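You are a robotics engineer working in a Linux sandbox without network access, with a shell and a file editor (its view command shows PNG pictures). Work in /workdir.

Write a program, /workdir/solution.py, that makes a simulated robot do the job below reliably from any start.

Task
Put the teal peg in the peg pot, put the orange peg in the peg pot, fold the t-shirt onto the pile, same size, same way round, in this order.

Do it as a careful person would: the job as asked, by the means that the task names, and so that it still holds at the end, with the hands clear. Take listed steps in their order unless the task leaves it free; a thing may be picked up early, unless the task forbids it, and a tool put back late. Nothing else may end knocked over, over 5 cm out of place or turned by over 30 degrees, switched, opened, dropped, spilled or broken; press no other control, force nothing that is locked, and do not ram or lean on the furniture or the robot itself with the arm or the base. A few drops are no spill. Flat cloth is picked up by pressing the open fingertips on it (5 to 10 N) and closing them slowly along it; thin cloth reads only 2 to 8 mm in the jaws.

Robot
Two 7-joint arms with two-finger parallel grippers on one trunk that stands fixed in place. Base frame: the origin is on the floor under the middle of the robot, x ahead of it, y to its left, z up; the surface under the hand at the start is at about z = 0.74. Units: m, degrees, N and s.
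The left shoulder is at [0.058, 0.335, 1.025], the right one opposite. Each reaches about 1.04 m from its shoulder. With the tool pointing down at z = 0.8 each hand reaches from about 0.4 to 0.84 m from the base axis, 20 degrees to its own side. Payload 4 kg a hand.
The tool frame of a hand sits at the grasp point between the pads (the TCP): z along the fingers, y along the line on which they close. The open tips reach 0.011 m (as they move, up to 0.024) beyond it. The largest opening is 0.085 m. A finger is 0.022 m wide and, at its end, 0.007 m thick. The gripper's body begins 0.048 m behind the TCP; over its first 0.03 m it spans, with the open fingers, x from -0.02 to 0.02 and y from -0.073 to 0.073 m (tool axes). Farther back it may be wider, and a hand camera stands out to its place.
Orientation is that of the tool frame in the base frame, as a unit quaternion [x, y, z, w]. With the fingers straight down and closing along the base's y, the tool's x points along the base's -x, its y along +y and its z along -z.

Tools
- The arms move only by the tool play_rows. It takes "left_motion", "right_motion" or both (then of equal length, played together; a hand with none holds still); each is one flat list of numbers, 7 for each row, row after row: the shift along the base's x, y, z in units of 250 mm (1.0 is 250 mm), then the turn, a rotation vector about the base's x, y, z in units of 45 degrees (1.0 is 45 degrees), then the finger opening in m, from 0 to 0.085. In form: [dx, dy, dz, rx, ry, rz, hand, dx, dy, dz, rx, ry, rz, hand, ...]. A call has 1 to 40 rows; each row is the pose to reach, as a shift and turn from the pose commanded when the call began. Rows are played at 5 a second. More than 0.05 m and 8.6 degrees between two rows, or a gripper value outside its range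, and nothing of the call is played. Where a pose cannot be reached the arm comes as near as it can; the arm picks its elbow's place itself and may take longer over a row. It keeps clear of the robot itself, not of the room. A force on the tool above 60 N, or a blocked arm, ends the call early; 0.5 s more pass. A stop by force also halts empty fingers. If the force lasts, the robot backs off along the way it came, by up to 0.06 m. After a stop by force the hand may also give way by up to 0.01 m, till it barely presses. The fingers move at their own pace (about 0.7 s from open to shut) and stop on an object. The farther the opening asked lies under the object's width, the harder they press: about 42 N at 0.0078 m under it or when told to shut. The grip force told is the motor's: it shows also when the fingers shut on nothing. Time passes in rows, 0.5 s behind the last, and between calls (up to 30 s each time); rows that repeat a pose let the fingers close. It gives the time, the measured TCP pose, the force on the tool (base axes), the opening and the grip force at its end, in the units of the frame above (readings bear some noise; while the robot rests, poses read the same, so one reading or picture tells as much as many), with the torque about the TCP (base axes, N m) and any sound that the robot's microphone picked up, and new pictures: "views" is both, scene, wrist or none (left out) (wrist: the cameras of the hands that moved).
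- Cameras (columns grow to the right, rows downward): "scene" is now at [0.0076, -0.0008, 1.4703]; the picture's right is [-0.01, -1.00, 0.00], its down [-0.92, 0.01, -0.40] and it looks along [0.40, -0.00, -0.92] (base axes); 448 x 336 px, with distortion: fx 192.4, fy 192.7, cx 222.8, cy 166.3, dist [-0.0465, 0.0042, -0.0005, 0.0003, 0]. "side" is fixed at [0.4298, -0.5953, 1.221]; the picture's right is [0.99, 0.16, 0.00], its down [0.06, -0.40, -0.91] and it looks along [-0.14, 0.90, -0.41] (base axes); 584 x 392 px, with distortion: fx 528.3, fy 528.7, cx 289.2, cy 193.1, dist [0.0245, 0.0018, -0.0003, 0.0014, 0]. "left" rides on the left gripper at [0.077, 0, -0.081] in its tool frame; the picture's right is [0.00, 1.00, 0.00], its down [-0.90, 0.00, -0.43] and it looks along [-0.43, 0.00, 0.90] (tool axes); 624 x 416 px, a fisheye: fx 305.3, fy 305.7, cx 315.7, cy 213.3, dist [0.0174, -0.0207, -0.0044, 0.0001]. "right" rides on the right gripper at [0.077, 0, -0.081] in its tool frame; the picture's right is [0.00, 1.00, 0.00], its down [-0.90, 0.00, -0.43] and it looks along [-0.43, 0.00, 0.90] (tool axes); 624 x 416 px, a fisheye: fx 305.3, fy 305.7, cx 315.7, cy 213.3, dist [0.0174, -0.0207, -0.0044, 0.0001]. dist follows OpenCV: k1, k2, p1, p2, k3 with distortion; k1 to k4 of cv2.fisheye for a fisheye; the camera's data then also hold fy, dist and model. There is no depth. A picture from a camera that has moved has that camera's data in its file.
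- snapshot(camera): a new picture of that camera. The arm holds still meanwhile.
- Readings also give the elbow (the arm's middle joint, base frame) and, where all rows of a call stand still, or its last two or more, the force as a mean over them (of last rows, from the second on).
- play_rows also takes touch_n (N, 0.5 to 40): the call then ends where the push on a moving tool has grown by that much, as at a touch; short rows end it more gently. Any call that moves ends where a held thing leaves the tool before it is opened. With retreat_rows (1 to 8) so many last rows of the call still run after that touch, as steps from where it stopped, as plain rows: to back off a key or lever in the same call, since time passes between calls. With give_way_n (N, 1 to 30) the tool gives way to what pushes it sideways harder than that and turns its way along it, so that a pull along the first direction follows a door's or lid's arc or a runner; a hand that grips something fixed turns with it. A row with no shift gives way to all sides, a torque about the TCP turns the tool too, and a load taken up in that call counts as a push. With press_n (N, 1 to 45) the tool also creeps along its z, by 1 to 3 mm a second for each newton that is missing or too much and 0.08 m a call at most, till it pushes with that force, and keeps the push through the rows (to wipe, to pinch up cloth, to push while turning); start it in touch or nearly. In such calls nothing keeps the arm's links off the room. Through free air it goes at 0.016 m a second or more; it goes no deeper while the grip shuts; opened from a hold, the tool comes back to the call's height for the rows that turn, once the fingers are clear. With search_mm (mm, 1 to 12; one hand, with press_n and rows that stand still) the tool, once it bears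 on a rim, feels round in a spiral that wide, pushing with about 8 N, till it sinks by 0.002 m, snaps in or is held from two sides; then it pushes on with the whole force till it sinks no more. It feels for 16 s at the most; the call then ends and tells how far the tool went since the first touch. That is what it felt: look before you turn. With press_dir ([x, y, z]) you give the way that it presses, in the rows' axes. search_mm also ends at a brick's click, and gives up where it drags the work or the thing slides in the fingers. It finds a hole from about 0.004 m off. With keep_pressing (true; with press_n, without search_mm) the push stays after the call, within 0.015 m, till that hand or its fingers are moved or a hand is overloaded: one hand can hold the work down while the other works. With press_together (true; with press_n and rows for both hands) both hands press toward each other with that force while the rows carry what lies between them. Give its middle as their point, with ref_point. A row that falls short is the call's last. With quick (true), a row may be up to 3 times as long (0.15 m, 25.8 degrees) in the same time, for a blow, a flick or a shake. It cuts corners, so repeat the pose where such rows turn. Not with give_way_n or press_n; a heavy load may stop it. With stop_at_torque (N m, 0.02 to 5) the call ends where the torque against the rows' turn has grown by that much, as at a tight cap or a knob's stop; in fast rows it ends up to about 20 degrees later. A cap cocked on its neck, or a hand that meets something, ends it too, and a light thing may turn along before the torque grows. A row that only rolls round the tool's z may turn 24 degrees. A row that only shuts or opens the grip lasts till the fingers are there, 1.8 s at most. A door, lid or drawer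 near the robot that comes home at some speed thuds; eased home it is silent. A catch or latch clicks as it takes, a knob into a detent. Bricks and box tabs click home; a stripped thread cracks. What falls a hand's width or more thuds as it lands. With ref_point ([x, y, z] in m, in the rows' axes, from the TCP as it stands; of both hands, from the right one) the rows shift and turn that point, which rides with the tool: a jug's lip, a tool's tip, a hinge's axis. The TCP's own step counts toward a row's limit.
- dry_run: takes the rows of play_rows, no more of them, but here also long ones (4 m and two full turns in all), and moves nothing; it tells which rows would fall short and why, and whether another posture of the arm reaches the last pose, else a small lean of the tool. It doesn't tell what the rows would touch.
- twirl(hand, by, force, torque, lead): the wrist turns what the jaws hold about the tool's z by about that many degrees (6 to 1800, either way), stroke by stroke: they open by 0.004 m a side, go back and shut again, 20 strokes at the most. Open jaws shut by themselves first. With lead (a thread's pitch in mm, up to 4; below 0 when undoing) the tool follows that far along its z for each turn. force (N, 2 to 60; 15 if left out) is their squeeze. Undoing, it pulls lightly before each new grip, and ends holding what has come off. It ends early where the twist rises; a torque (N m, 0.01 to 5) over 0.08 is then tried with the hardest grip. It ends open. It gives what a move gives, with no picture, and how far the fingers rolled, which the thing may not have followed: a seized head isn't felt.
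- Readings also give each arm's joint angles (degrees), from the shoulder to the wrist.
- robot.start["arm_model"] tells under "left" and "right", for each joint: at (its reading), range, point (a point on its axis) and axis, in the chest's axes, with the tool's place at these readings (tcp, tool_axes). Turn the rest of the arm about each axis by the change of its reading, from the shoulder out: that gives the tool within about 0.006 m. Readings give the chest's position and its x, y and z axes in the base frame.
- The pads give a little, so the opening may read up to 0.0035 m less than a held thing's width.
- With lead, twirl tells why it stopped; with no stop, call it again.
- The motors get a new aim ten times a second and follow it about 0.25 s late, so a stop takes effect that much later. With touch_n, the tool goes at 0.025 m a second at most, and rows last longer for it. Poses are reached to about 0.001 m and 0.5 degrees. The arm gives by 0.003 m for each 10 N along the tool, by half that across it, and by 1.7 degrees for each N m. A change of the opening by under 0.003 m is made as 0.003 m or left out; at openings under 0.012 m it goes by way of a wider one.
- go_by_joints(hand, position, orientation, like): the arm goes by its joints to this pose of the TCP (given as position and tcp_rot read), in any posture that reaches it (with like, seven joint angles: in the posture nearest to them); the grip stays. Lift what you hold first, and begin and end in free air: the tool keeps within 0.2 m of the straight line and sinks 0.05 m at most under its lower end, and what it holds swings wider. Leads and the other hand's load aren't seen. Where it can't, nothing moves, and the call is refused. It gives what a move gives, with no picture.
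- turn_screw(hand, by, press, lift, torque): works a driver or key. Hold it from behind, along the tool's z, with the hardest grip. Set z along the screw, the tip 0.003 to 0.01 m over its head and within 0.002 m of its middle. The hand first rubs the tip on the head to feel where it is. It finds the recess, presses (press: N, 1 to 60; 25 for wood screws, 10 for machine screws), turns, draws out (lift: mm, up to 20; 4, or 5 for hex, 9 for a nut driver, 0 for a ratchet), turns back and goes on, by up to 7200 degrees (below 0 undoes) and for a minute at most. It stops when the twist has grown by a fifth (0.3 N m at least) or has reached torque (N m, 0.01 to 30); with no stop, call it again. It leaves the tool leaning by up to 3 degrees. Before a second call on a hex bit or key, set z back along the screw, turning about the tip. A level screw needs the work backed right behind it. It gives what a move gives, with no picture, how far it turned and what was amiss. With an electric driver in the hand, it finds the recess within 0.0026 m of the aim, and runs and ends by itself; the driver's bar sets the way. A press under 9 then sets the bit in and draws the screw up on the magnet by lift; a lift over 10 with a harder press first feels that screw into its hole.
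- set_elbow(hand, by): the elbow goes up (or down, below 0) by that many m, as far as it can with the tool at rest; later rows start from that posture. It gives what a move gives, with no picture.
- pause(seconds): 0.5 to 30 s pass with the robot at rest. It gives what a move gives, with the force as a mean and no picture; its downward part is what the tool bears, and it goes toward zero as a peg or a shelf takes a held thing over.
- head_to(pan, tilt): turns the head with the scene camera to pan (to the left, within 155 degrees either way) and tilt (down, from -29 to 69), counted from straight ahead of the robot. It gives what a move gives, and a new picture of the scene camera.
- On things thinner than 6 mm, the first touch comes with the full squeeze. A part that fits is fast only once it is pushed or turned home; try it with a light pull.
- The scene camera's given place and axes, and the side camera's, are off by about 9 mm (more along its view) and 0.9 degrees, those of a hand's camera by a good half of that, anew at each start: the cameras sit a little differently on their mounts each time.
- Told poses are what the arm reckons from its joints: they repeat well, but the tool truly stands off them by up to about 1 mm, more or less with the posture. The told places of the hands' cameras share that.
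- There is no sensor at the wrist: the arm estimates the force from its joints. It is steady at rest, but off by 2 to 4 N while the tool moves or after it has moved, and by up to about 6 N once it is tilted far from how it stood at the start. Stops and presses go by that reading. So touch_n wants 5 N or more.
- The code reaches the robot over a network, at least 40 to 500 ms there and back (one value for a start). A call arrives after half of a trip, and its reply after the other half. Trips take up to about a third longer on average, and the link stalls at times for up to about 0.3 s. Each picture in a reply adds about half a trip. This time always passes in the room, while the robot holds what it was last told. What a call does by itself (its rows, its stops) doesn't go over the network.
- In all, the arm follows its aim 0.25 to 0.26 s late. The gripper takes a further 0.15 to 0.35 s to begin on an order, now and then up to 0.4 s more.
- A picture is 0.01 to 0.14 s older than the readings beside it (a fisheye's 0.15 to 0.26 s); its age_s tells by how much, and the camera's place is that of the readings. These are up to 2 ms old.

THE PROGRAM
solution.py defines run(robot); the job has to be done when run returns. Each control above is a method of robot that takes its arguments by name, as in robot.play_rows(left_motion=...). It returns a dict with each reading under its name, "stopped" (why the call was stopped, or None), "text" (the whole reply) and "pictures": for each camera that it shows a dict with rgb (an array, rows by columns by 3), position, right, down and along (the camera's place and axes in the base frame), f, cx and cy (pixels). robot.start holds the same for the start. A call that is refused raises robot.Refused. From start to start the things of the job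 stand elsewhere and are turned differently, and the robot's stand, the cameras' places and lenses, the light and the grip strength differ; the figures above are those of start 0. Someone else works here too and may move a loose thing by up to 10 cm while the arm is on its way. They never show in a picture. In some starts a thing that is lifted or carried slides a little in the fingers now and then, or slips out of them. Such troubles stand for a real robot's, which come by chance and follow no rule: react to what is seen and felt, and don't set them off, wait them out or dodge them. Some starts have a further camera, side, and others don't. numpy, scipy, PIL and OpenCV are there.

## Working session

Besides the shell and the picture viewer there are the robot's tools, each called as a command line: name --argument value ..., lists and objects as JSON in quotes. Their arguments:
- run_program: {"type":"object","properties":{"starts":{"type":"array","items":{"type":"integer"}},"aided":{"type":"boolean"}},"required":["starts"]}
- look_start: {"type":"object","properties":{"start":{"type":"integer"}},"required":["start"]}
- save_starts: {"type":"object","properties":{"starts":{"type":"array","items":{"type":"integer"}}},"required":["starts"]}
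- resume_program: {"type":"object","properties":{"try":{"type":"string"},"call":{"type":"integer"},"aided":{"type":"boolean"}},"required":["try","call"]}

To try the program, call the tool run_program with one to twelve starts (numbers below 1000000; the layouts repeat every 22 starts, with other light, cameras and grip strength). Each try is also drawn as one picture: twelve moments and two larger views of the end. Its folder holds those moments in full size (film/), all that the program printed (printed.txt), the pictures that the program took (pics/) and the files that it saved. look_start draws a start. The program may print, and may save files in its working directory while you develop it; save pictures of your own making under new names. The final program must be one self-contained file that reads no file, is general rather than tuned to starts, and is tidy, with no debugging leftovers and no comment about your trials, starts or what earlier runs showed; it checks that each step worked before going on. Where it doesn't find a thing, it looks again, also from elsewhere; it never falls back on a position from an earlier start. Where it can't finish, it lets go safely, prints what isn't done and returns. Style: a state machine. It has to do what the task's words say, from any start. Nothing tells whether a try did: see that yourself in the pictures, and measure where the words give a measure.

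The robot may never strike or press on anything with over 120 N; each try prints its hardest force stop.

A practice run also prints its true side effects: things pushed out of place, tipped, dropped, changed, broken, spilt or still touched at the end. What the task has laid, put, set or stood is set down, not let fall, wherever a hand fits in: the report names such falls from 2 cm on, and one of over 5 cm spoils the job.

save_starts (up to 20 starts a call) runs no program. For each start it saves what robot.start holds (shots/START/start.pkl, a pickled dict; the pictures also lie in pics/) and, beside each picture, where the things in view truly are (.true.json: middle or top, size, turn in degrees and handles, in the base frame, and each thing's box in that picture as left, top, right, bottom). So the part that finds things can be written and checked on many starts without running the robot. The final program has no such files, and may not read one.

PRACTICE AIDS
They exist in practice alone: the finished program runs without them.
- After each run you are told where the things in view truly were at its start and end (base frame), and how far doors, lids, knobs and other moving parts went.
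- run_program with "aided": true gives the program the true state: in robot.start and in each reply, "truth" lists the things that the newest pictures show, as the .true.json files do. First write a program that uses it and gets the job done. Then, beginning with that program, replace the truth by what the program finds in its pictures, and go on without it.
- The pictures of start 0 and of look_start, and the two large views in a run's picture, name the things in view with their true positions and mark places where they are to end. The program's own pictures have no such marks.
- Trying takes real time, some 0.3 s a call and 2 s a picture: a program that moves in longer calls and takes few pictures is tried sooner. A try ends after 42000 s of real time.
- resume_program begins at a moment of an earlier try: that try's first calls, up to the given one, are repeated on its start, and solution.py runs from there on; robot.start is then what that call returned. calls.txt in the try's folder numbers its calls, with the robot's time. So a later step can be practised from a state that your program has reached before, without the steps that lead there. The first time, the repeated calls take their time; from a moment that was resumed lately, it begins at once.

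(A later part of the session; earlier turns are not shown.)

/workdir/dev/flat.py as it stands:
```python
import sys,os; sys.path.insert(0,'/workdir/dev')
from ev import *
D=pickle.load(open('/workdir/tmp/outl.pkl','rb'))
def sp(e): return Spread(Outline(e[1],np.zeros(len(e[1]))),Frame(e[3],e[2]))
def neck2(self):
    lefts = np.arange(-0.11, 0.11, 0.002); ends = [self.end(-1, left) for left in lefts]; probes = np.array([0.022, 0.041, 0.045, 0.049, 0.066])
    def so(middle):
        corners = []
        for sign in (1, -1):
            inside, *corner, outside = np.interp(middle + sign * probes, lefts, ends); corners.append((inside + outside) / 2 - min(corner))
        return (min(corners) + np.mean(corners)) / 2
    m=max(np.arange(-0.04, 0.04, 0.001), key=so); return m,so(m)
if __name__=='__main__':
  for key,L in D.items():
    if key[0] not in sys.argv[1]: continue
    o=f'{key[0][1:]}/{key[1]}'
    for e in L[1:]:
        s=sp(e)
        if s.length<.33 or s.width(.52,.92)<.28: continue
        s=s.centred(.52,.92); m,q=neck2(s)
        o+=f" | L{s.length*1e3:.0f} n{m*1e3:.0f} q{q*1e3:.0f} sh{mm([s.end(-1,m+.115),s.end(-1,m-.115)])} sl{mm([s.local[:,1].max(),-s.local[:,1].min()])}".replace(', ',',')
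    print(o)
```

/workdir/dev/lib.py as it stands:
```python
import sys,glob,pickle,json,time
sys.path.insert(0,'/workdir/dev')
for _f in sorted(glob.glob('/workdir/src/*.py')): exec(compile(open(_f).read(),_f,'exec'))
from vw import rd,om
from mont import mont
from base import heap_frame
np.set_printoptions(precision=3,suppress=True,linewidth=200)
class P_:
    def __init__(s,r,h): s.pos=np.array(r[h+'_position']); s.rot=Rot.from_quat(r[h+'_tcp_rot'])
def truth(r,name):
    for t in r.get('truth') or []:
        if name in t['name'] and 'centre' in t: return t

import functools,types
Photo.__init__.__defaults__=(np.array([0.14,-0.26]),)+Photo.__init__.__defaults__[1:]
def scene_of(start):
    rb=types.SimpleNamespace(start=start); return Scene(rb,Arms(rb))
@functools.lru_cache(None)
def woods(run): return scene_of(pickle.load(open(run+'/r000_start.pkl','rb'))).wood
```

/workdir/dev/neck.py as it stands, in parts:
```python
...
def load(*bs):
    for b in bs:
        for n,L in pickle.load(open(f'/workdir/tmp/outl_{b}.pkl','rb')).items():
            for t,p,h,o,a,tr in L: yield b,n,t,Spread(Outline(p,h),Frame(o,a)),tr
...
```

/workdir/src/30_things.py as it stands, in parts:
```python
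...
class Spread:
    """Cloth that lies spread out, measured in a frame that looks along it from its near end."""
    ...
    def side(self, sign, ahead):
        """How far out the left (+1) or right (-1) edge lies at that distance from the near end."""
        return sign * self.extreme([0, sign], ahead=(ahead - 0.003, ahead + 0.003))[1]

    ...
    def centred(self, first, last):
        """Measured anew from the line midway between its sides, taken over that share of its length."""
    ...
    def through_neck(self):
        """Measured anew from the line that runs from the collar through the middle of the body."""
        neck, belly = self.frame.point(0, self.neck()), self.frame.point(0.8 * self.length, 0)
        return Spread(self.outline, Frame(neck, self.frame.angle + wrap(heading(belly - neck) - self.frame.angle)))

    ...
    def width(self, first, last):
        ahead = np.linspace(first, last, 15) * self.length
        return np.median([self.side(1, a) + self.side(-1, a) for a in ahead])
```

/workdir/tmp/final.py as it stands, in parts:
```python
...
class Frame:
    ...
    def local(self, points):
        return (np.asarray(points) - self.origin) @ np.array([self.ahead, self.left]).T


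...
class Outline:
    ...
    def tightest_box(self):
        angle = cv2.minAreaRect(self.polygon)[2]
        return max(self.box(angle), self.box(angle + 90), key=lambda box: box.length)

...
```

View /workdir/tmp/a.png

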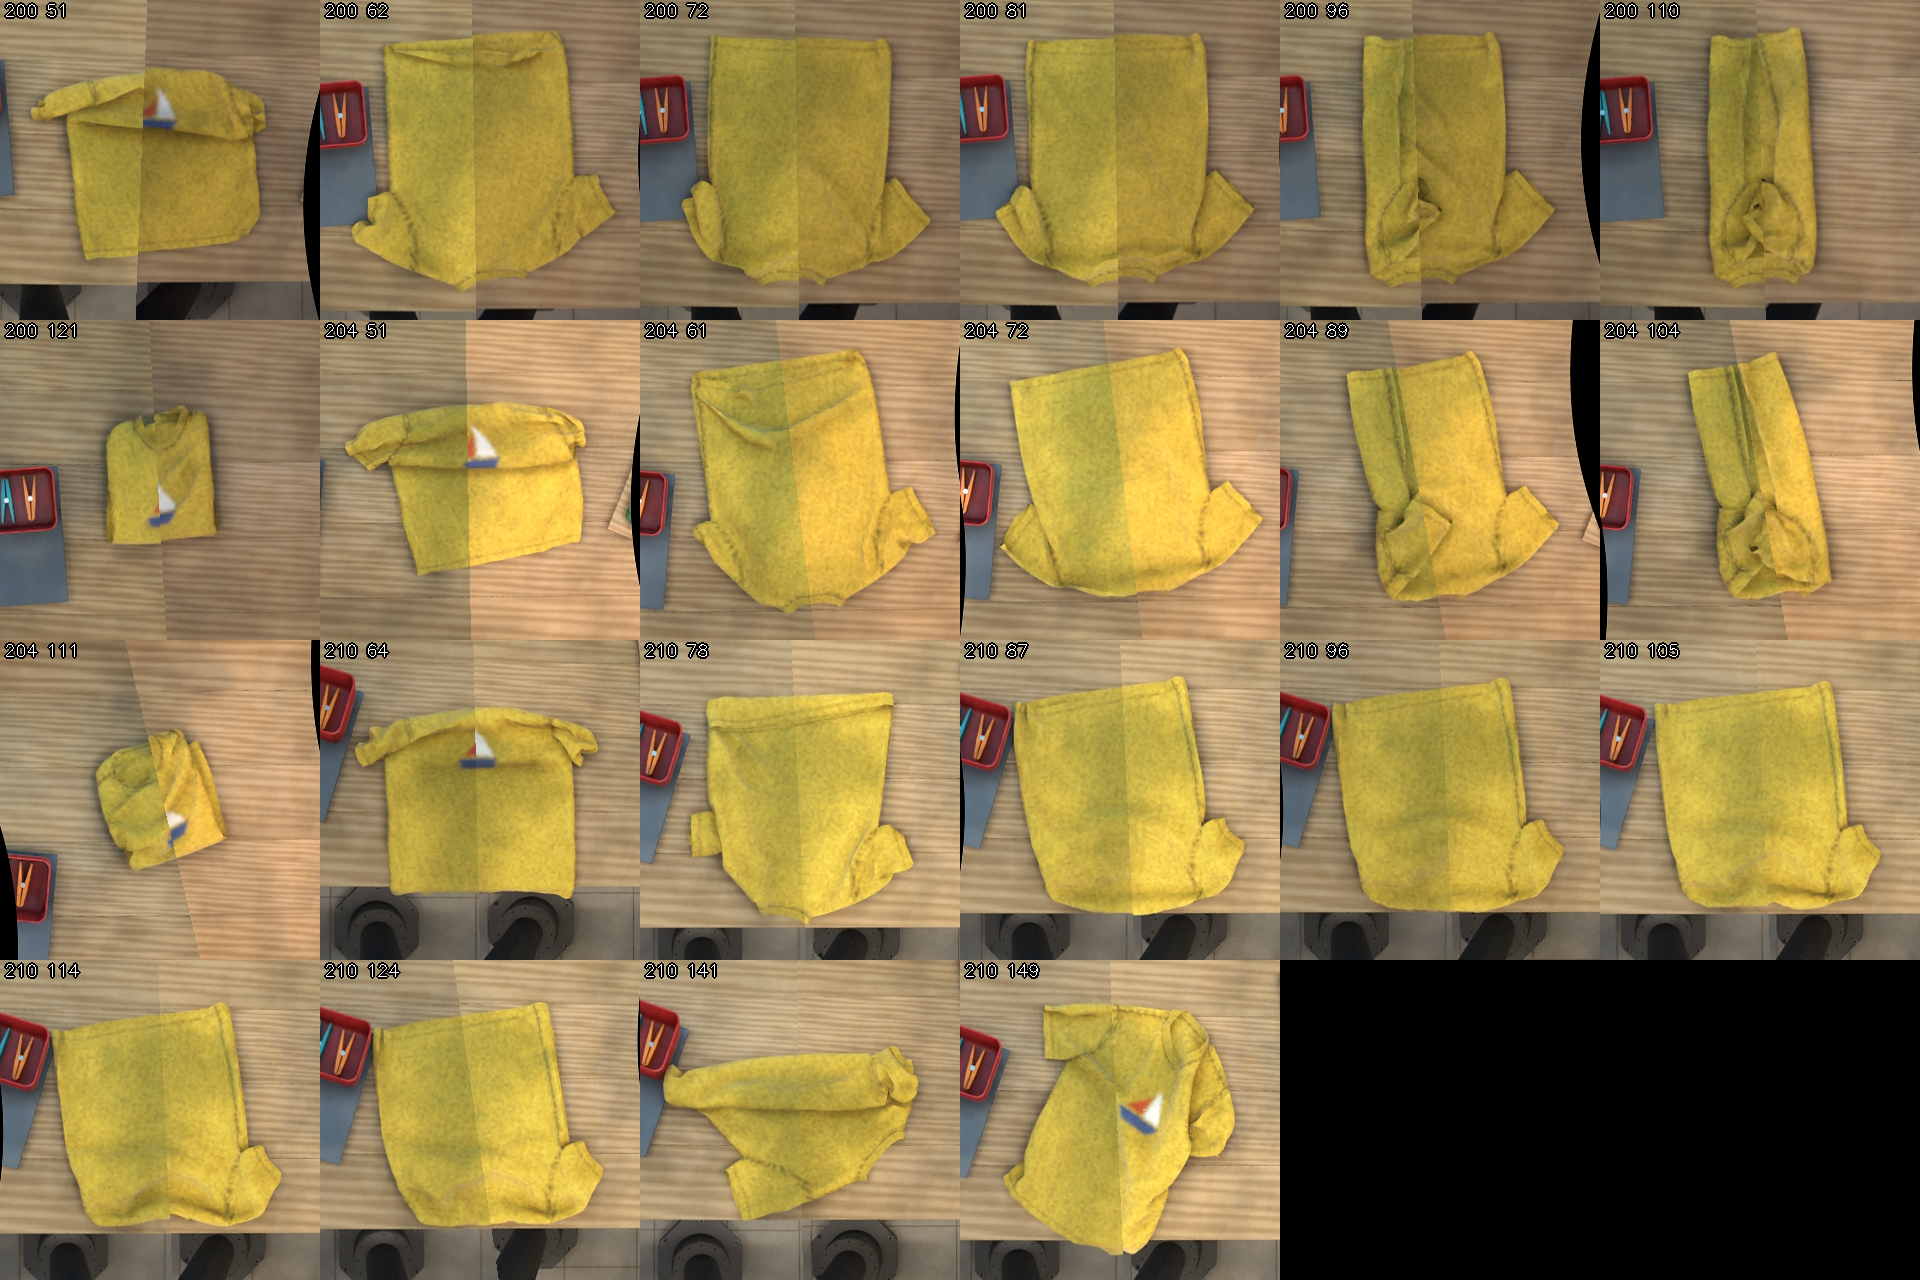

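```bash
cd /workdir; cat > dev/strips.py <<'E'
# fold lines of the strip and size of the packet, from the outline cache
import sys,os; sys.path.insert(0,'/workdir/dev')
from flat import *
A=[.06,.1,.16,.22,.3,.4]
for key,L in D.items():
    if key[0] not in sys.argv[1]: continue
    S=[sp(e) for e in L]
    pk=[i for i,s in enumerate(S) if i and s.length<.3 and s.span<.27]
    if not pk: continue
    i=pk[0]; flat=S[i-3].centred(.52,.92); f=flat.through_neck().frame
    one,two=(Spread(S[k].outline,f) for k in (i-2,i-1)); p=S[i].centred(.15,.8); b=S[i].outline.tightest_box()
    print(f'{key[0][1:]}/{key[1]}','sl',mm([flat.local[:,1].max(),-flat.local[:,1].min()]),'L1',mm([one.side(1,a) for a in A]),'L2',mm([two.side(1,a) for a in A]),'R',mm([two.side(-1,a) for a in A]),'W',mm([two.side(1,a)+two.side(-1,a) for a in A]),'pk',mm([p.length,p.span,p.width(.15,.8),b.width]))
E
python dev/strips.py 016,017 | sed 's/, /,/g'; python dev/ev.py 017 "range(200,212)" 6
```

```text
16/100 sl [203,203] L1 [89,91,86,85,76,61] L2 [92,94,89,91,91,94] R [93,91,86,81,75,65] W [185,186,175,172,166,159] pk [230,180,175,178]
16/81 sl [218,250] L1 [99,96,92,91,90,86] L2 [97,93,86,82,81,77] R [72,75,79,82,86,86] W [169,168,165,163,166,163] pk [229,176,174,176]
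16/84 sl [233,228] L1 [82,84,81,83,81,75] L2 [81,83,80,81,84,87] R [81,83,81,79,78,77] W [162,166,162,160,162,164] pk [217,172,170,172]
16/88 sl [243,225] L1 [77,83,79,85,90,88] L2 [74,80,76,78,83,83] R [83,87,87,88,91,91] W [157,167,163,166,174,174] pk [238,182,180,182]
16/89 sl [214,223] L1 [93,92,88,88,89,88] L2 [92,92,88,90,93,102] R [79,81,77,74,70,56] W [172,173,165,165,163,158] pk [230,171,168,171]
16/90 sl [209,210] L1 [90,90,87,86,86,79] L2 [91,91,86,84,85,79] R [78,81,79,82,80,78] W [169,172,165,166,165,157] pk [231,185,178,185]
16/91 sl [237,236] L1 [97,97,90,87,80,63] L2 [97,97,90,87,86,82] R [87,89,88,88,85,76] W [185,187,178,175,171,158] pk [237,191,181,191]
16/92 sl [188,239] L1 [78,85,87,89,86,80] L2 [79,85,85,88,90,92] R [75,78,77,78,76,73] W [154,163,162,166,166,165] pk [230,176,173,176]
16/94 sl [225,215] L1 [87,84,81,83,84,77] L2 [84,82,76,78,83,77] R [82,85,85,83,83,78] W [167,168,162,161,166,155] pk [224,173,171,174]
16/96 sl [235,236] L1 [98,97,92,89,84,69] L2 [96,95,90,91,93,96] R [78,83,84,82,76,64] W [174,178,174,172,169,159] pk [229,181,177,180]
16/98 sl [214,244] L1 [81,86,85,89,90,86] L2 [81,83,79,82,82,80] R [77,80,82,86,90,97] W [158,163,162,168,172,177] pk [233,183,181,183]
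16/99 sl [243,245] L1 [83,84,84,83,82,74] L2 [75,77,75,75,75,70] R [75,78,79,80,81,78] W [150,155,154,155,156,148] pk [229,164,162,164]
17/200 sl [217,233] L1 [98,100,95,97,97,94] L2 [97,100,95,96,95,88] R [87,90,88,85,82,79] W [184,190,183,181,177,167] pk [234,196,183,196]
17/201 sl [223,240] L1 [80,86,87,87,85,78] L2 [80,84,85,87,92,95] R [78,83,83,81,77,67] W [159,167,168,168,169,163] pk [230,175,171,174]
17/202 sl [207,234] L1 [95,93,89,91,90,83] L2 [94,94,86,90,90,91] R [87,88,89,89,83,76] W [181,182,175,179,174,168] pk [237,194,186,194]
17/203 sl [240,223] L1 [91,94,92,92,92,90] L2 [89,92,89,90,92,95] R [72,77,77,76,76,71] W [161,169,166,166,168,166] pk [227,179,175,178]
17/204 sl [224,237] L1 [95,93,82,81,88,86] L2 [94,94,84,81,85,86] R [95,98,97,97,92,79] W [189,192,181,178,177,165] pk [219,203,196,203]
17/205 sl [233,217] L1 [94,94,92,93,93,90] L2 [93,92,90,91,91,87] R [86,85,84,84,84,83] W [179,177,174,175,175,169] pk [226,183,178,183]
17/206 sl [205,236] L1 [98,98,94,95,90,86] L2 [98,98,91,94,89,91] R [78,81,80,82,79,75] W [176,179,171,176,168,165] pk [229,183,174,183]
17/207 sl [205,228] L1 [97,101,99,99,92,83] L2 [96,101,97,100,96,94] R [70,73,73,74,74,65] W [166,174,171,174,169,159] pk [248,184,176,183]
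17/208 sl [210,230] L1 [91,92,90,92,90,74] L2 [91,92,89,91,94,91] R [84,88,79,76,69,60] W [175,179,167,168,163,151] pk [236,180,171,177]
17/209 sl [218,202] L1 [104,101,96,97,91,82] L2 [101,100,92,92,89,88] R [76,79,79,80,83,80] W [177,178,171,172,172,167] pk [231,178,176,178]
17/211 sl [207,246] L1 [91,95,91,92,89,83] L2 [89,95,90,91,91,91] R [85,84,82,79,78,76] W [173,180,173,170,169,167] pk [238,183,181,183]
200 looks 7 pile [220, 181] size [225, 215] overhang back/collar [-2, 8] right/left [12, 23] fill 0.81
201 looks 6 pile [217, 180] size [225, 186] overhang back/collar [-1, 8] right/left [4, 2] fill 0.85
202 looks 7 pile [216, 180] size [226, 196] overhang back/collar [6, 4] right/left [7, 9] fill 0.85
203 looks 7 pile [217, 180] size [219, 186] overhang back/collar [0, 2] right/left [-2, 8] fill 0.84
204 looks 6 pile [217, 179] size [224, 215] overhang back/collar [3, 5] right/left [15, 21] fill 0.8
205 looks 6 pile [219, 180] size [221, 188] overhang back/collar [1, 1] right/left [4, 3] fill 0.83
206 looks 6 pile [217, 179] size [224, 193] overhang back/collar [3, 4] right/left [1, 13] fill 0.84
207 looks 8 pile [219, 181] size [238, 190] overhang back/collar [12, 7] right/left [11, -2] fill 0.82
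208 looks 7 pile [219, 181] size [236, 194] overhang back/collar [6, 11] right/left [8, 4] fill 0.85
209 looks 8 pile [219, 180] size [222, 175] overhang back/collar [5, -2] right/left [-16, 11] fill 0.9
210 not on the pile
211 looks 6 pile [218, 181] size [226, 189] overhang back/collar [2, 6] right/left [2, 6] fill 0.88
```

View /workdir/tmp/a.png

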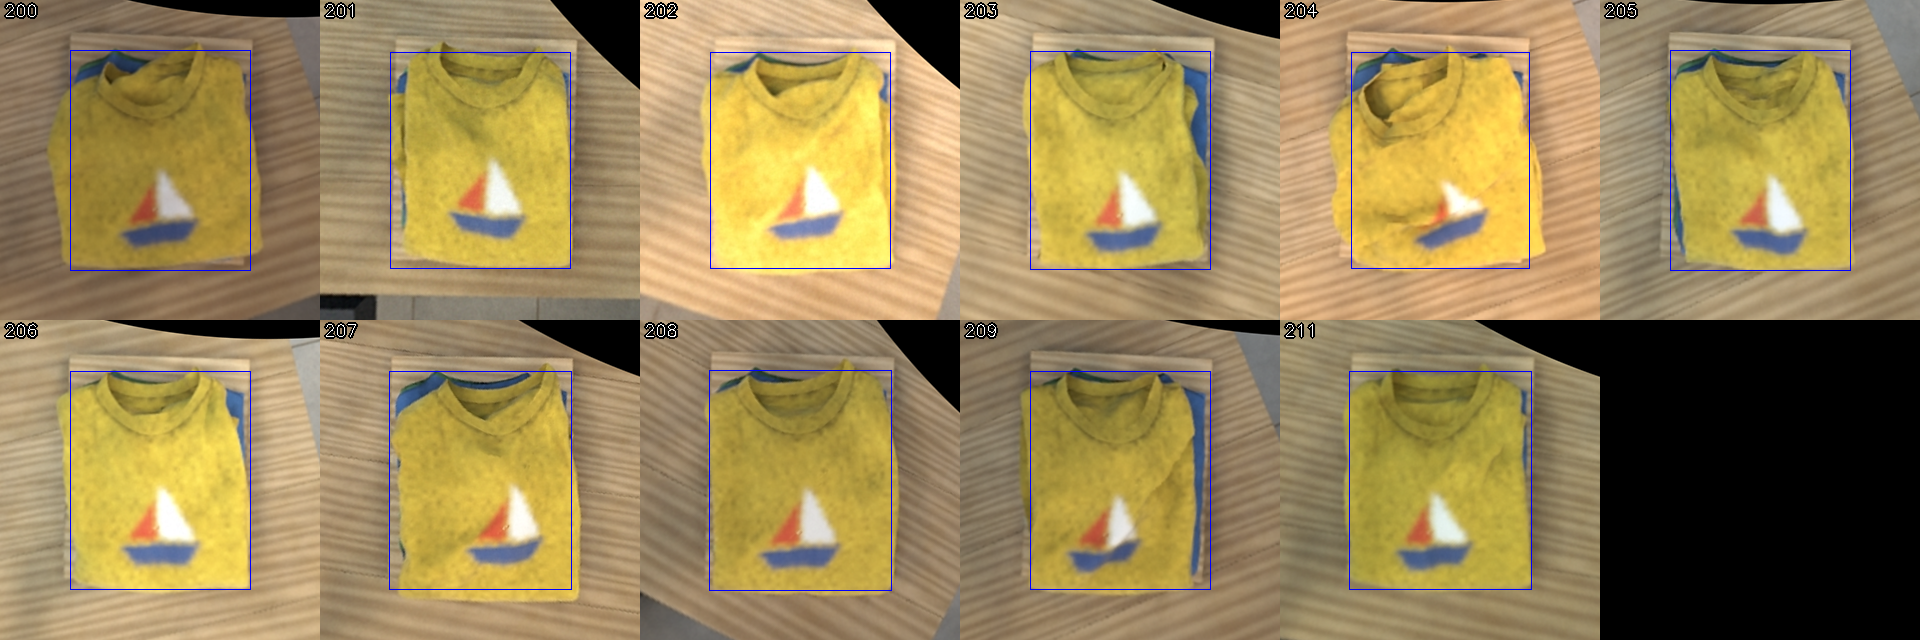

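```bash
cd /workdir; python dev/ev.py 017 "[201,202,203,205,206,207,208,209,211]" 6 "[0,1,2]"; python dev/flat.py 016,014 | cut -c1-150
```

```text
14/100 | L433 n-3 q13 sh[35,45] sl[241,225] | L442 n1 q10 sh[37,33] sl[195,209]
14/103 | L444 n10 q11 sh[48,41] sl[226,209] | L426 n-7 q10 sh[21,34] sl[213,234]
14/105 | L442 n-1 q9 sh[37,31] sl[219,234] | L426 n-4 q9 sh[27,21] sl[224,245]
14/106 | L444 n-10 q9 sh[26,36] sl[239,222] | L431 n-3 q7 sh[29,32] sl[213,207]
14/107 | L444 n-8 q10 sh[25,38] sl[241,207] | L440 n1 q11 sh[34,35] sl[229,222]
14/108 | L451 n-4 q9 sh[59,40] sl[219,217] | L436 n-9 q9 sh[29,31] sl[220,240]
14/110 | L446 n-7 q11 sh[28,39] sl[194,234] | L432 n-6 q8 sh[25,32] sl[215,214]
14/121 | L445 n7 q9 sh[34,29] sl[244,228] | L435 n2 q9 sh[37,28] sl[241,239]
14/122 | L449 n15 q9 sh[47,30] sl[233,218] | L434 n7 q8 sh[34,28] sl[244,218]
14/87 | L442 n10 q11 sh[36,34] sl[209,221] | L436 n0 q12 sh[32,32] sl[237,209]
14/97 | L428 n19 q10 sh[48,29] sl[226,227] | L433 n-7 q9 sh[25,31] sl[204,225]
14/99 | L446 n2 q12 sh[34,36] sl[241,229] | L441 n-9 q11 sh[38,39] sl[233,240]
16/100 | L447 n8 q9 sh[36,34] sl[220,217] | L443 n-6 q12 sh[36,43] sl[203,203]
16/81 | L445 n-2 q7 sh[32,30] sl[238,248] | L436 n-18 q7 sh[28,40] sl[218,250]
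16/84 | L454 n19 q9 sh[56,38] sl[225,202] | L436 n2 q10 sh[35,37] sl[233,228]
16/88 | L441 n-2 q9 sh[32,37] sl[232,222] | L436 n7 q10 sh[36,29] sl[243,225]
16/89 | L447 n4 q12 sh[42,40] sl[195,216] | L435 n-1 q9 sh[32,35] sl[214,223]
16/90 | L444 n4 q11 sh[48,39] sl[214,196] | L437 n-8 q8 sh[21,37] sl[209,210]
16/91 | L450 n-6 q11 sh[33,42] sl[231,213] | L436 n-9 q11 sh[23,36] sl[237,236]
16/92 | L440 n-1 q4 sh[47,31] sl[211,228] | L440 n-2 q8 sh[41,34] sl[188,239]
16/94 | L445 n-4 q9 sh[38,43] sl[184,226] | L428 n2 q10 sh[32,32] sl[225,215]
16/96 | L424 n6 q10 sh[44,32] sl[205,217] | L428 n-8 q10 sh[29,28] sl[235,236]
16/98 | L445 n-6 q9 sh[32,38] sl[233,240] | L437 n0 q8 sh[35,32] sl[214,244]
16/99 | L442 n0 q10 sh[34,34] sl[236,243] | L437 n-3 q10 sh[35,35] sl[243,245]
```

View /workdir/tmp/a.png

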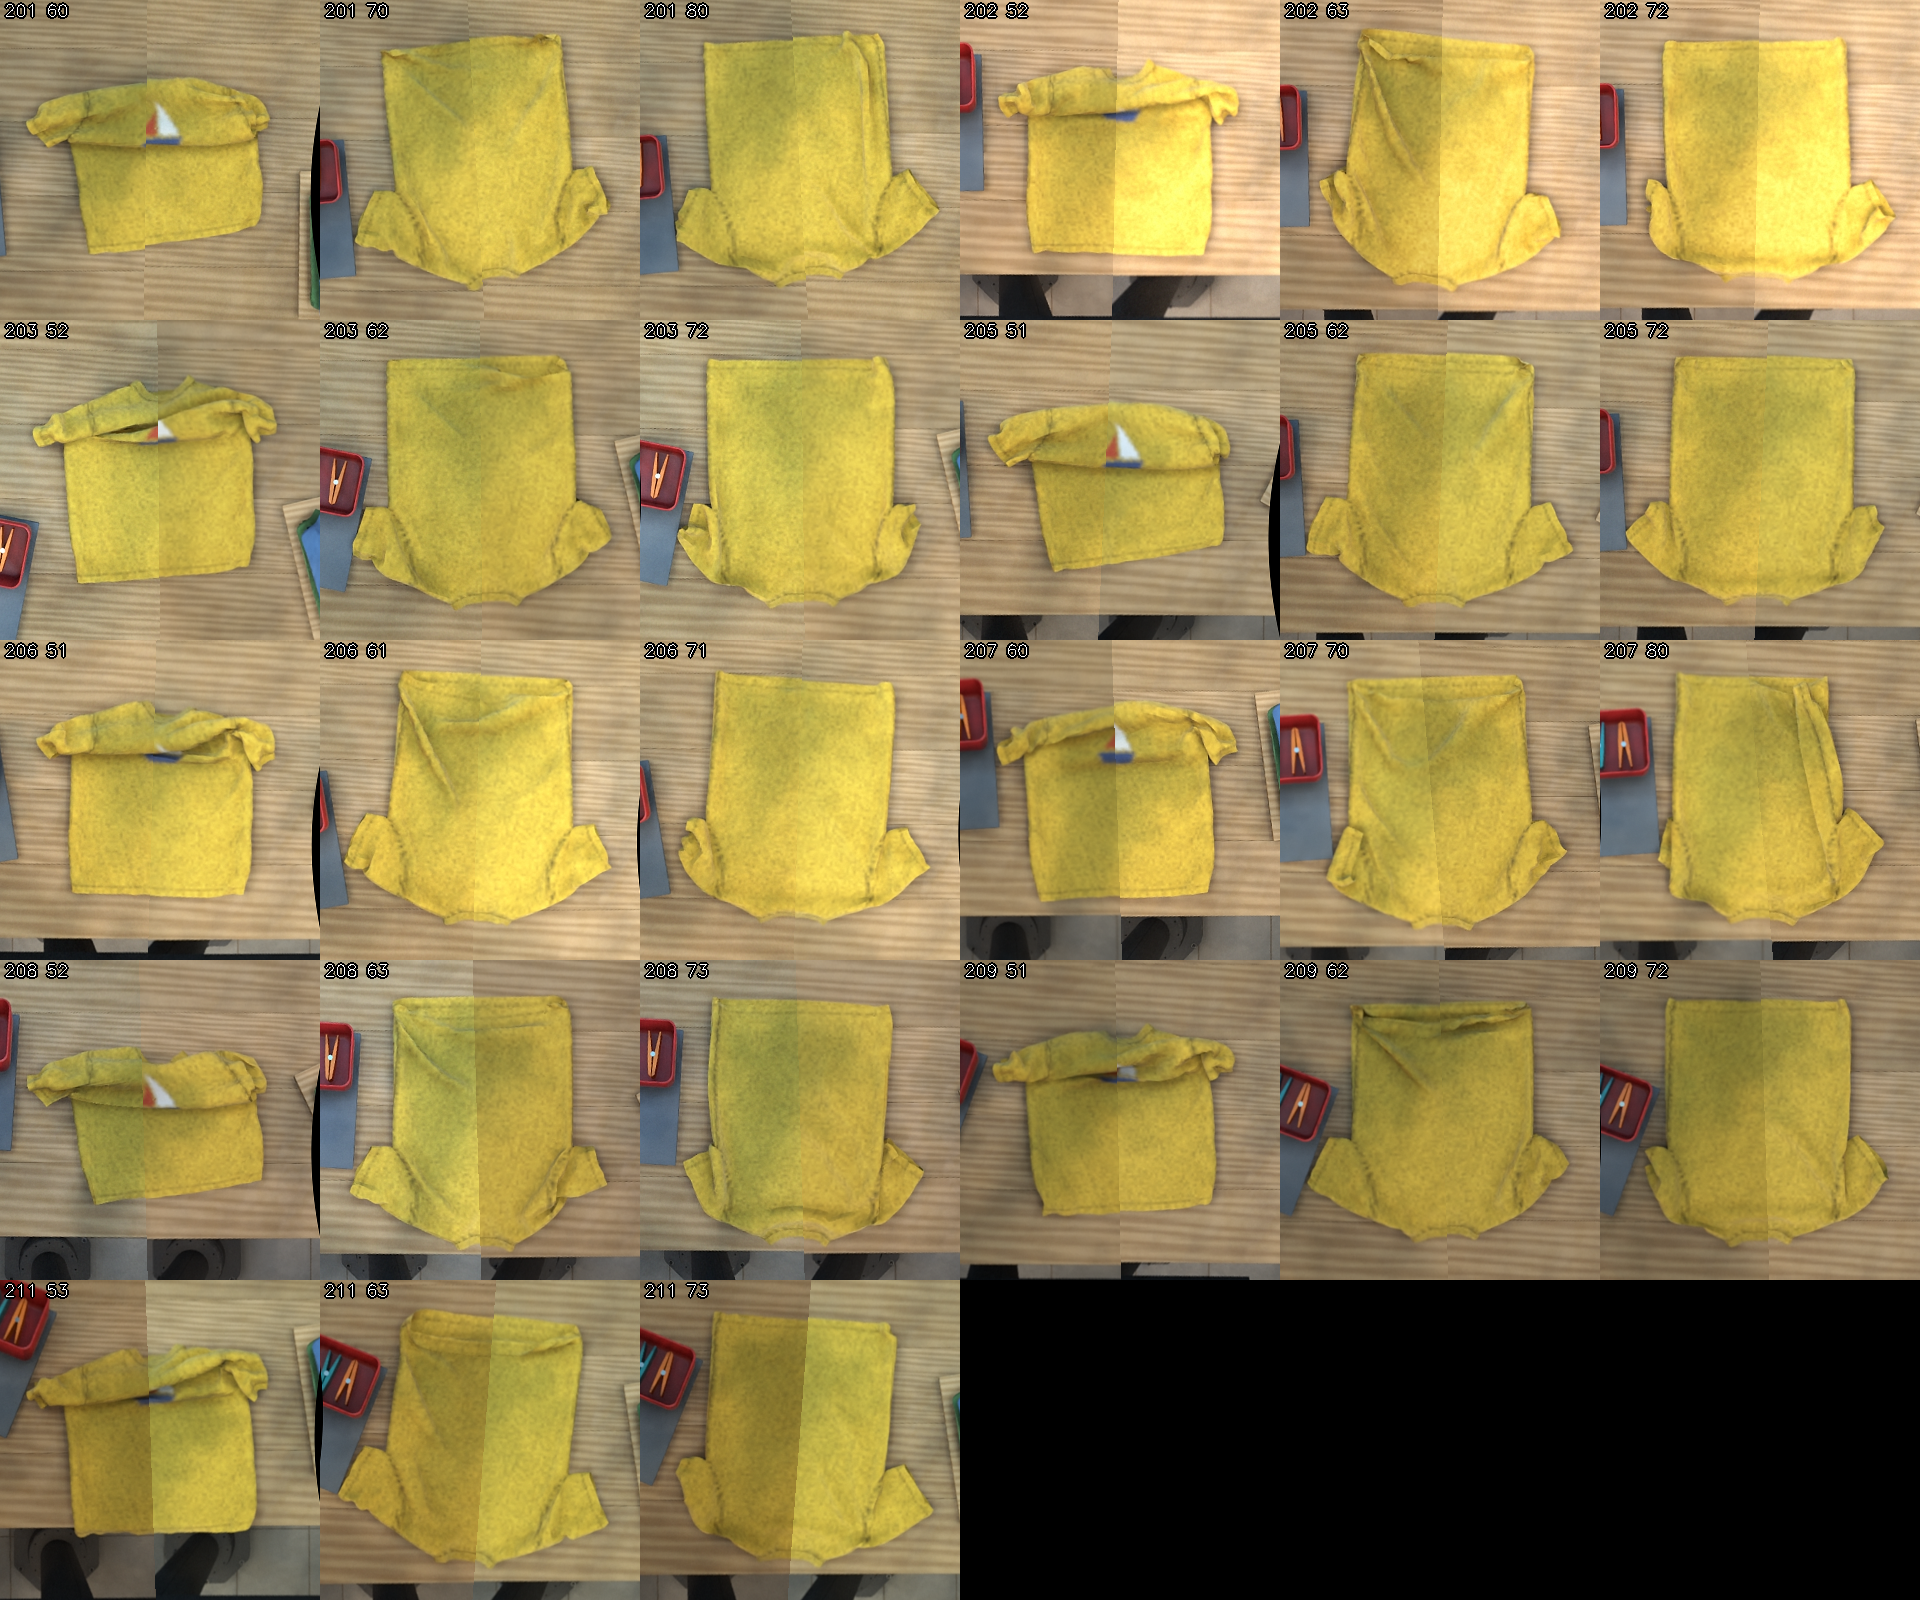

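```bash
cd /workdir; python dev/fake2.py "[14]"; python - <<'E'
import pickle,numpy as np
W=pickle.load(open('/workdir/tmp/world.pkl','rb'))
for n in range(22):
    print(n,' '.join(f"{k}:{np.round(v[0][:2],2).tolist()},{v[1]:.0f}" for k,v in W[n].items() if k in('table','pile','pot','heap')).replace(', ',','))
E
ls shots/14/pics
```

```text
14 stage 0 t 61 awake 0 calls 29 pics 9  | Giving up: the right hand can't reach [0.82 0.35 0.74]
Not done: the t-shirt isn't folded neatly on the pile
0 table:[0.59,-0.04],0 pile:[0.4,-0.47],21 heap:[0.35,-0.04],4 pot:[0.52,0.25],-118
1 table:[0.61,-0.07],0 pile:[0.54,-0.47],-0 heap:[0.47,-0.03],26 pot:[0.57,0.17],-68
2 table:[0.67,-0.12],0 pile:[0.5,-0.54],-21 heap:[0.47,-0.15],6 pot:[0.62,0.16],-85
3 table:[0.59,-0.25],0 pile:[0.37,-0.62],2 heap:[0.36,-0.26],9 pot:[0.52,0.09],-85
4 table:[0.64,-0.15],0 pile:[0.49,-0.56],21 heap:[0.53,-0.22],-3 pot:[0.61,0.18],-89
5 table:[0.63,-0.04],0 pile:[0.53,-0.42],16 heap:[0.5,0.04],-7 pot:[0.55,0.26],-101
6 table:[0.57,-0.08],0 pile:[0.48,-0.47],-21 heap:[0.44,-0.05],-9 pot:[0.51,0.22],-96
7 table:[0.66,-0.14],0 pile:[0.54,-0.56],-26 heap:[0.45,-0.13],5 pot:[0.6,0.17],-86
8 table:[0.62,-0.07],0 pile:[0.56,-0.5],-12 heap:[0.42,-0.1],22 pot:[0.54,0.24],-80
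9 table:[0.76,-0.17],0 pile:[0.65,-0.56],10 heap:[0.68,-0.18],24 pot:[0.72,0.11],-87
10 table:[0.74,-0.15],0 pile:[0.56,-0.53],28 heap:[0.63,-0.18],31 pot:[0.72,0.18],-93
11 table:[0.6,-0.28],0 pile:[0.5,-0.69],-23 heap:[0.5,-0.22],24 pot:[0.57,0.08],-110
12 table:[0.81,-0.08],0 pile:[0.82,-0.54],8 heap:[0.65,-0.03],12 pot:[0.74,0.16],-107
13 table:[0.72,-0.09],0 pile:[0.55,-0.47],11 heap:[0.54,-0.12],28 pot:[0.69,0.14],-113
14 table:[0.8,0.45],46 pile:[0.95,0.14],66 heap:[0.72,0.35],61 pot:[0.59,0.53],120
15 table:[0.72,-0.18],0 pile:[0.63,-0.59],29 heap:[0.61,-0.23],28 pot:[0.65,0.09],-100
16 table:[0.71,-0.1],0 pile:[0.6,-0.52],2 heap:[0.5,-0.07],-4 pot:[0.68,0.12],-79
17 table:[0.76,-0.13],0 pile:[0.65,-0.55],18 heap:[0.58,-0.12],-4 pot:[0.71,0.12],-103
18 table:[0.56,-0.14],0 pile:[0.41,-0.56],-11 heap:[0.48,-0.16],12 pot:[0.31,0.1],166
19 table:[0.61,-0.11],0 pile:[0.55,-0.5],-15 heap:[0.46,-0.22],28 pot:[0.59,0.2],88
20 table:[0.76,-0.15],0 pile:[0.69,-0.53],-15 heap:[0.63,-0.21],23 pot:[0.72,0.17],-106
21 table:[0.77,0.29],0 pile:[0.58,-0.14],30 heap:[0.65,0.23],21 pot:[0.78,0.67],-83
000_left.json
000_left.png
000_left.true.json
000_right.json
000_right.png
000_right.true.json
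000_scene.json
000_scene.png
000_scene.true.json
000_side.json
000_side.png
000_side.true.json
```

look_start --start 14

```text
time_s: 0.0
left_position: [0.484, 0.5761, 1.0515]
left_tcp_rot: [0.0, 1.0, 0.0, 0.0]
left_wrist_force: [0.0, 0.0, 0.0]
left_ft_torque: [0.0, 0.0, 0.0]
left_gripper_width: 0.0853
left_grasp_force: 0.1
left_joint angles: [-8.8, 27.2, 35.9, 74.0, -15.7, 83.7, -136.6]
left_elbow: [0.2519, 0.3671, 1.3971]
right_position: [0.3764, 0.0093, 1.0175]
right_tcp_rot: [0.001, 1.0, 0.001, 0.0]
right_wrist_force: [0.0, 0.0, 0.0]
right_ft_torque: [0.0, 0.0, 0.0]
right_gripper_width: 0.0853
right_grasp_force: 0.0
right_joint angles: [46.8, 22.5, 0.0, 83.5, -0.1, 73.9, 133.1]
right_elbow: [0.174, -0.216, 1.414]
chest position: [-0.0, -0.0, 1.0247]
chest axes: [[1.0, 0.0, 0.0], [0.0, 1.0, 0.0], [0.0, 0.0, 1.0]]
head pan, tilt: [27.7, 47.5]
pictures: runs/018_start14/pics/000_scene.png, runs/018_start14/pics/000_right.png, runs/018_start14/pics/000_left.png, runs/018_start14/pics/000_side.png
```

```bash
cd /workdir; python - <<'E'
import cv2,numpy as np
d='runs/018_start14/pics/'
a=cv2.imread(d+'000_scene.png'); b=cv2.imread(d+'000_side.png')
a=cv2.resize(a,None,fx=1.75,fy=1.75); b=cv2.resize(b,None,fx=1.5,fy=1.5)
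cv2.imwrite('tmp/a.png',np.hstack([a,b]))
E
python - <<'E'
import json
for t in json.load(open('/workdir/shots/14/pics/000_scene.true.json')): print({k:v for k,v in t.items() if k not in('box',)}.__repr__()[:420])
E
```

```text
Traceback (most recent call last):
  File "<stdin>", line 2, in <module>
AttributeError: 'str' object has no attribute 'items'
```

View /workdir/tmp/a.png

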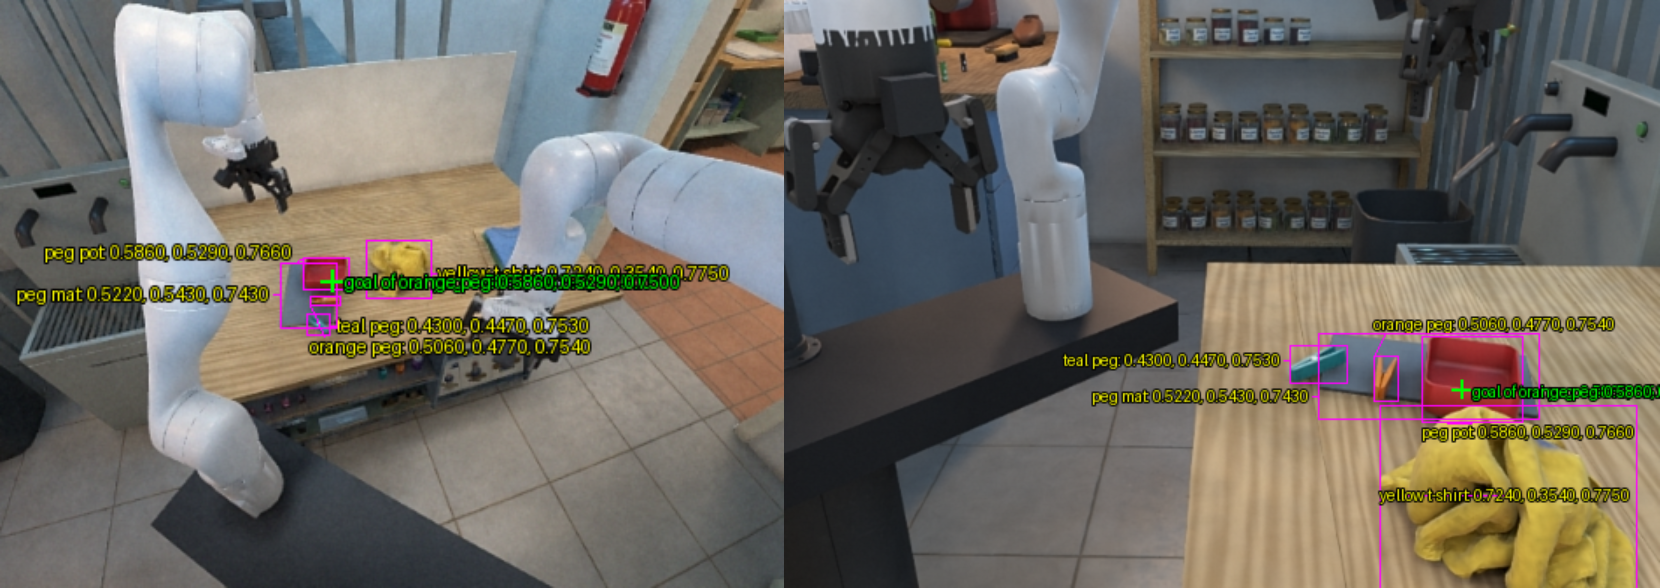

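```bash
cd /workdir; cat dev/final.py | head -40; python dev/final.py 016 2>&1 | cut -c1-250 | tail -14; grep -h -n "ROUNDING\|FANNING" old/src_016/*.py 2>/dev/null | head; ls old
```

```text
# final state on the pile, in the pile's frame: final.py BATCH [starts] cols
import sys; sys.path.insert(0,'/workdir/dev')
from looks import *
import re
b=sys.argv[1]; ims=[];lab=[]; res=0.001; half=0.16
def boxes(run):
    out=None
    for l in open(run+'/log.txt'):
        m=re.match(r' +search pile (\{.*\}) (\S+) (\S+)',l)
        if m: f=eval(m.group(1)); out=Box(Frame(np.array(f['origin']),f['angle']),float(m.group(2)),float(m.group(3)))
    return out
def view(phs,fr,z):
    a,l=np.meshgrid(np.arange(half,-half,-res),np.arange(half,-half,-res),indexing='ij'); P3=np.dstack([fr.point(a,l),np.full_like(a,z)])
    im=np.zeros(a.shape+(3,),np.uint8); best=np.full(a.shape,9.)
    for ph in phs:
        uv=ph.project(P3).astype(np.float32); I=cv2.remap(np.ascontiguousarray(ph.data['rgb'][...,::-1]),uv[...,0],uv[...,1],cv2.INTER_CUBIC)
        d=np.linalg.norm(P3[...,:2]-ph.position[:2],axis=-1)+3*~ph.shows(ph.clear,P3); k=d<best; im[k]=I[k]; best[k]=d[k]
    return im
px=lambda q:np.round(np.stack([half-np.asarray(q)[...,1],half-np.asarray(q)[...,0]],-1)/res).astype(np.int32)
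for n in eval(sys.argv[2]):
    run=f'/workdir/runs/{b}_start{n}'; pile=boxes(run)
    for tag in os.environ.get('TAGS','fold_across,straighten').split(','):
        fs=[(f,pickle.load(open(f,'rb'))) for f in sorted(glob.glob(f'{run}/r*_{tag}*.pkl'))]
        fs=[(f,r) for f,r in fs if 'right' in r['pictures'] or 'left' in r['pictures']]
        if not fs: ims.append(np.zeros((9,9,3),np.uint8)); lab.append(f'{n} none'); continue
        f,r=fs[-1] if tag!='straighten' else fs[0]; phs=photos(run,r); s=truth(r,'yellow')
        if tag=='straighten': fr=pile.frame; z=0.803
        else:
            z=0.765; o=find_shirt(phs,np.mean([p.position[:2] for p in phs],0)+[.03,0],0.755); bx=o.tightest_box(); fr=Frame(bx.centre,wrap(bx.frame.angle,90))
        im=view(phs,fr,z)
        cv2.polylines(im,[px(np.array([[1,1],[1,-1],[-1,-1],[-1,1]])*[.1145,.0945])],True,(255,0,0),1)
        if s:
            for q in s['own_corners']+[s['neck']]: cv2.circle(im,tuple(px(fr.local(q[:2]))),2,(0,0,255),-1)
        ims.append(im); lab.append(f"{n} {tag[:6]} {s and s['top_z']}")
cv2.imwrite('/workdir/tmp/a.png',mont(ims,int(sys.argv[3]),lab))
Traceback (most recent call last):
  File "/workdir/dev/final.py", line 20, in <module>
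    for n in eval(sys.argv[2]):
                  ~~~~~~~~^^^
IndexError: list index out of range
7:SIDE_ROUNDING, END_ROUNDING = 0.007, 0.015
101:            out = min(2 * (line + SIDE_ROUNDING) - side * left, side * left) - THIN_GAIN * (arms.width(hand) < 0.0026)
129:            point = at(frame.point(2 * (length + END_ROUNDING) - ahead, left), TABLE + 0.022)
foot_014.py
src_009
src_012
src_013
src_014
src_016
src_017
src_1
```

```bash
cd /workdir; python dev/ev.py 016 "[81,84,88,89,90,91,92,94,96,98,99,100]" 6 | cut -c1-120 | awk '!s[$1]++'; python - <<'E'
import pickle,glob
for n in [81,84,89,91,99]:
    fs=sorted(glob.glob(f'/workdir/runs/016_start{n}/r*_straighten.pkl'))
    for f in fs[:1]:
        r=pickle.load(open(f,'rb'))
        for t in r.get('truth',[]):
            if 'shirt' in t['name'] or 'pile' in t['name']: print(n,{k:v for k,v in t.items() if k in('name','size','size_m','corners','lies_open','top_z','turn','turn_deg')})
E
diff <(sed -n 85,125p old/src_016/55_folding.py) <(sed -n 92,122p src/55_folding.py) | head -70
```

```text
81 looks 6 pile [219, 182] size [233, 181] overhang back/collar [-2, 17] right/left [-7, 6] fill 0.82
84 looks 6 pile [217, 178] size [211, 180] overhang back/collar [0, -6] right/left [-3, 4] fill 0.78
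88 not on the pile
89 looks 6 pile [218, 180] size [225, 183] overhang back/collar [9, -2] right/left [1, 2] fill 0.85
90 looks 6 pile [217, 180] size [214, 191] overhang back/collar [-9, 7] right/left [5, 6] fill 0.88
91 looks 6 pile [219, 182] size [227, 193] overhang back/collar [9, -2] right/left [5, 7] fill 0.87
92 looks 6 pile [217, 180] size [231, 179] overhang back/collar [1, 14] right/left [7, -8] fill 0.81
94 looks 6 pile [218, 179] size [229, 188] overhang back/collar [1, 9] right/left [2, 7] fill 0.82
96 looks 6 pile [218, 179] size [221, 193] overhang back/collar [-7, 10] right/left [1, 12] fill 0.84
98 looks 6 pile [219, 181] size [227, 185] overhang back/collar [7, 2] right/left [6, -2] fill 0.79
99 looks 6 pile [218, 179] size [221, 172] overhang back/collar [10, -7] right/left [-18, 11] fill 0.86
100 looks 6 pile [218, 181] size [230, 185] overhang back/collar [-9, 22] right/left [26, -21] fill 0.86
81 {'name': 'yellow t-shirt', 'corners': [[0.496, -0.558, 0.817], [0.576, -0.69, 0.801], [0.751, -0.585, 0.795], [0.655, -0.453, 0.801]], 'top_z': 0.834, 'lies_open': 0.25}
81 {'name': 'folded blue t-shirt', 'size': [0.189, 0.229, 0.021]}
81 {'name': 'folded green t-shirt', 'size': [0.189, 0.229, 0.021]}
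84 {'name': 'yellow t-shirt', 'corners': [[0.309, -0.624, 0.803], [0.499, -0.64, 0.806], [0.522, -0.485, 0.801], [0.339, -0.465, 0.8]], 'top_z': 0.828, 'lies_open': 0.23}
84 {'name': 'folded blue t-shirt', 'size': [0.189, 0.229, 0.021]}
84 {'name': 'folded green t-shirt', 'size': [0.189, 0.229, 0.021]}
89 {'name': 'yellow t-shirt', 'corners': [[0.453, -0.396, 0.819], [0.438, -0.56, 0.803], [0.659, -0.527, 0.799], [0.635, -0.382, 0.8]], 'top_z': 0.831, 'lies_open': 0.24}
89 {'name': 'folded blue t-shirt', 'size': [0.189, 0.229, 0.021]}
89 {'name': 'folded green t-shirt', 'size': [0.189, 0.229, 0.021]}
91 {'name': 'yellow t-shirt', 'corners': [[0.254, -0.532, 0.808], [0.24, -0.707, 0.798], [0.447, -0.689, 0.803], [0.44, -0.529, 0.798]], 'top_z': 0.826, 'lies_open': 0.26}
91 {'name': 'folded blue t-shirt', 'size': [0.189, 0.229, 0.021]}
91 {'name': 'folded green t-shirt', 'size': [0.189, 0.229, 0.021]}
99 {'name': 'yellow t-shirt', 'corners': [[0.388, -0.686, 0.794], [0.575, -0.757, 0.797], [0.615, -0.599, 0.797], [0.458, -0.551, 0.807]], 'top_z': 0.829, 'lies_open': 0.23}
99 {'name': 'folded blue t-shirt', 'size': [0.189, 0.229, 0.021]}
99 {'name': 'folded green t-shirt', 'size': [0.189, 0.229, 0.021]}
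1,4d0
<         handling.carry(*self.along(lane, grips, (end + 0.215, half, 0.22), (end + 0.025, half, 0.03), (end, half, 0.008)))
<         handling.release(both(lambda hand: at(lane.ahead * -0.02, 0.008)))
< 
<     def fold_side(self, shirt, own, line, cuff_height):
15c11
<         def folded(hand, grip, stretch, height, yaw, lean):
---
>         def mirrored(hand, grip, rounding, stretch):
17,18c13,14
<             out = min(2 * (line + SIDE_ROUNDING) - side * left, side * left) - THIN_GAIN * (arms.width(hand) < 0.0026)
<             return arms.reaching(hand, at(frame.point(ahead + stretch, side * out), TABLE + height), yaw, 0.0, lean)
---
>             out = min(2 * (line + rounding) - side * left, side * left) - THIN_ALLOWANCE * (arms.width(hand) < THIN)
>             return frame.point(ahead + stretch, side * out)
22c18,19
<         leaning = handling.at_edge(across, cuff_edge, 0.027, lean=36 * unit(arms.bearing(across, cuff_edge.origin))).pose
---
>         along_arm = unit(arms.bearing(across, cuff_edge.origin))
>         leaning = handling.at_edge(across, cuff_edge, 0.027, lean=36 * along_arm).pose
27,29c24,28
<         handling.swing({own: folded(own, hem, 0.005, 0.01, hem.pose.yaw, hem.pose.lean),
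<                         across: folded(across, cuff, -0.005, cuff_height, leaning.yaw - side * 60, leaning.lean * 0.3)}, 0.6)
<         handling.release({own: at(-side * frame.left * HEM_SWEEP, 0), across: at(-side * frame.left * 0.03, 0)})
---
>         hem_end = at(mirrored(own, hem, HEM_ROUNDING, 0.005), TABLE + 0.01)
>         cuff_end = at(mirrored(across, cuff, CUFF_ROUNDING, -0.005), TABLE + cuff_height)
>         handling.swing({own: arms.reaching(own, hem_end, hem.pose.yaw, 0.0, hem.pose.lean),
>                         across: arms.reaching(across, cuff_end, leaning.yaw - side * 60, 0.0, leaning.lean * 0.3)}, 0.6)
>         handling.release({own: at(-side * frame.left * 0.04, 0), across: at(-side * frame.left * 0.03, 0)})
31,41c30,31
<         arms.move({**arms.rising([own], 0.92), across: arms.reaching(across, home, leaning.yaw, PINCH_OPENING, leaning.lean / 2)})
< 
<     def fold_across(self, shirt, length):
<         """Folds the collar's half over the hem's half, to that length."""
<         handling, frame = self.handling, shirt.frame
<         yaw = frame.angle + (270 if frame.origin @ frame.left > 0 else 90)
< 
<         def grip(hand):
<             left = SIDE[hand] * CROSS_LEFT
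<             edge = Frame(frame.point(shirt.end(-1, left), left), frame.angle)
<             return handling.at_edge(hand, edge, 0.036, yaw, -SIDE[hand] * 12 * frame.left, opening=0.04)
---
>         arms.move({across: arms.reaching(across, home, leaning.yaw, PINCH_OPENING, leaning.lean / 2),
>                    **arms.rising([own], 0.92)})
```

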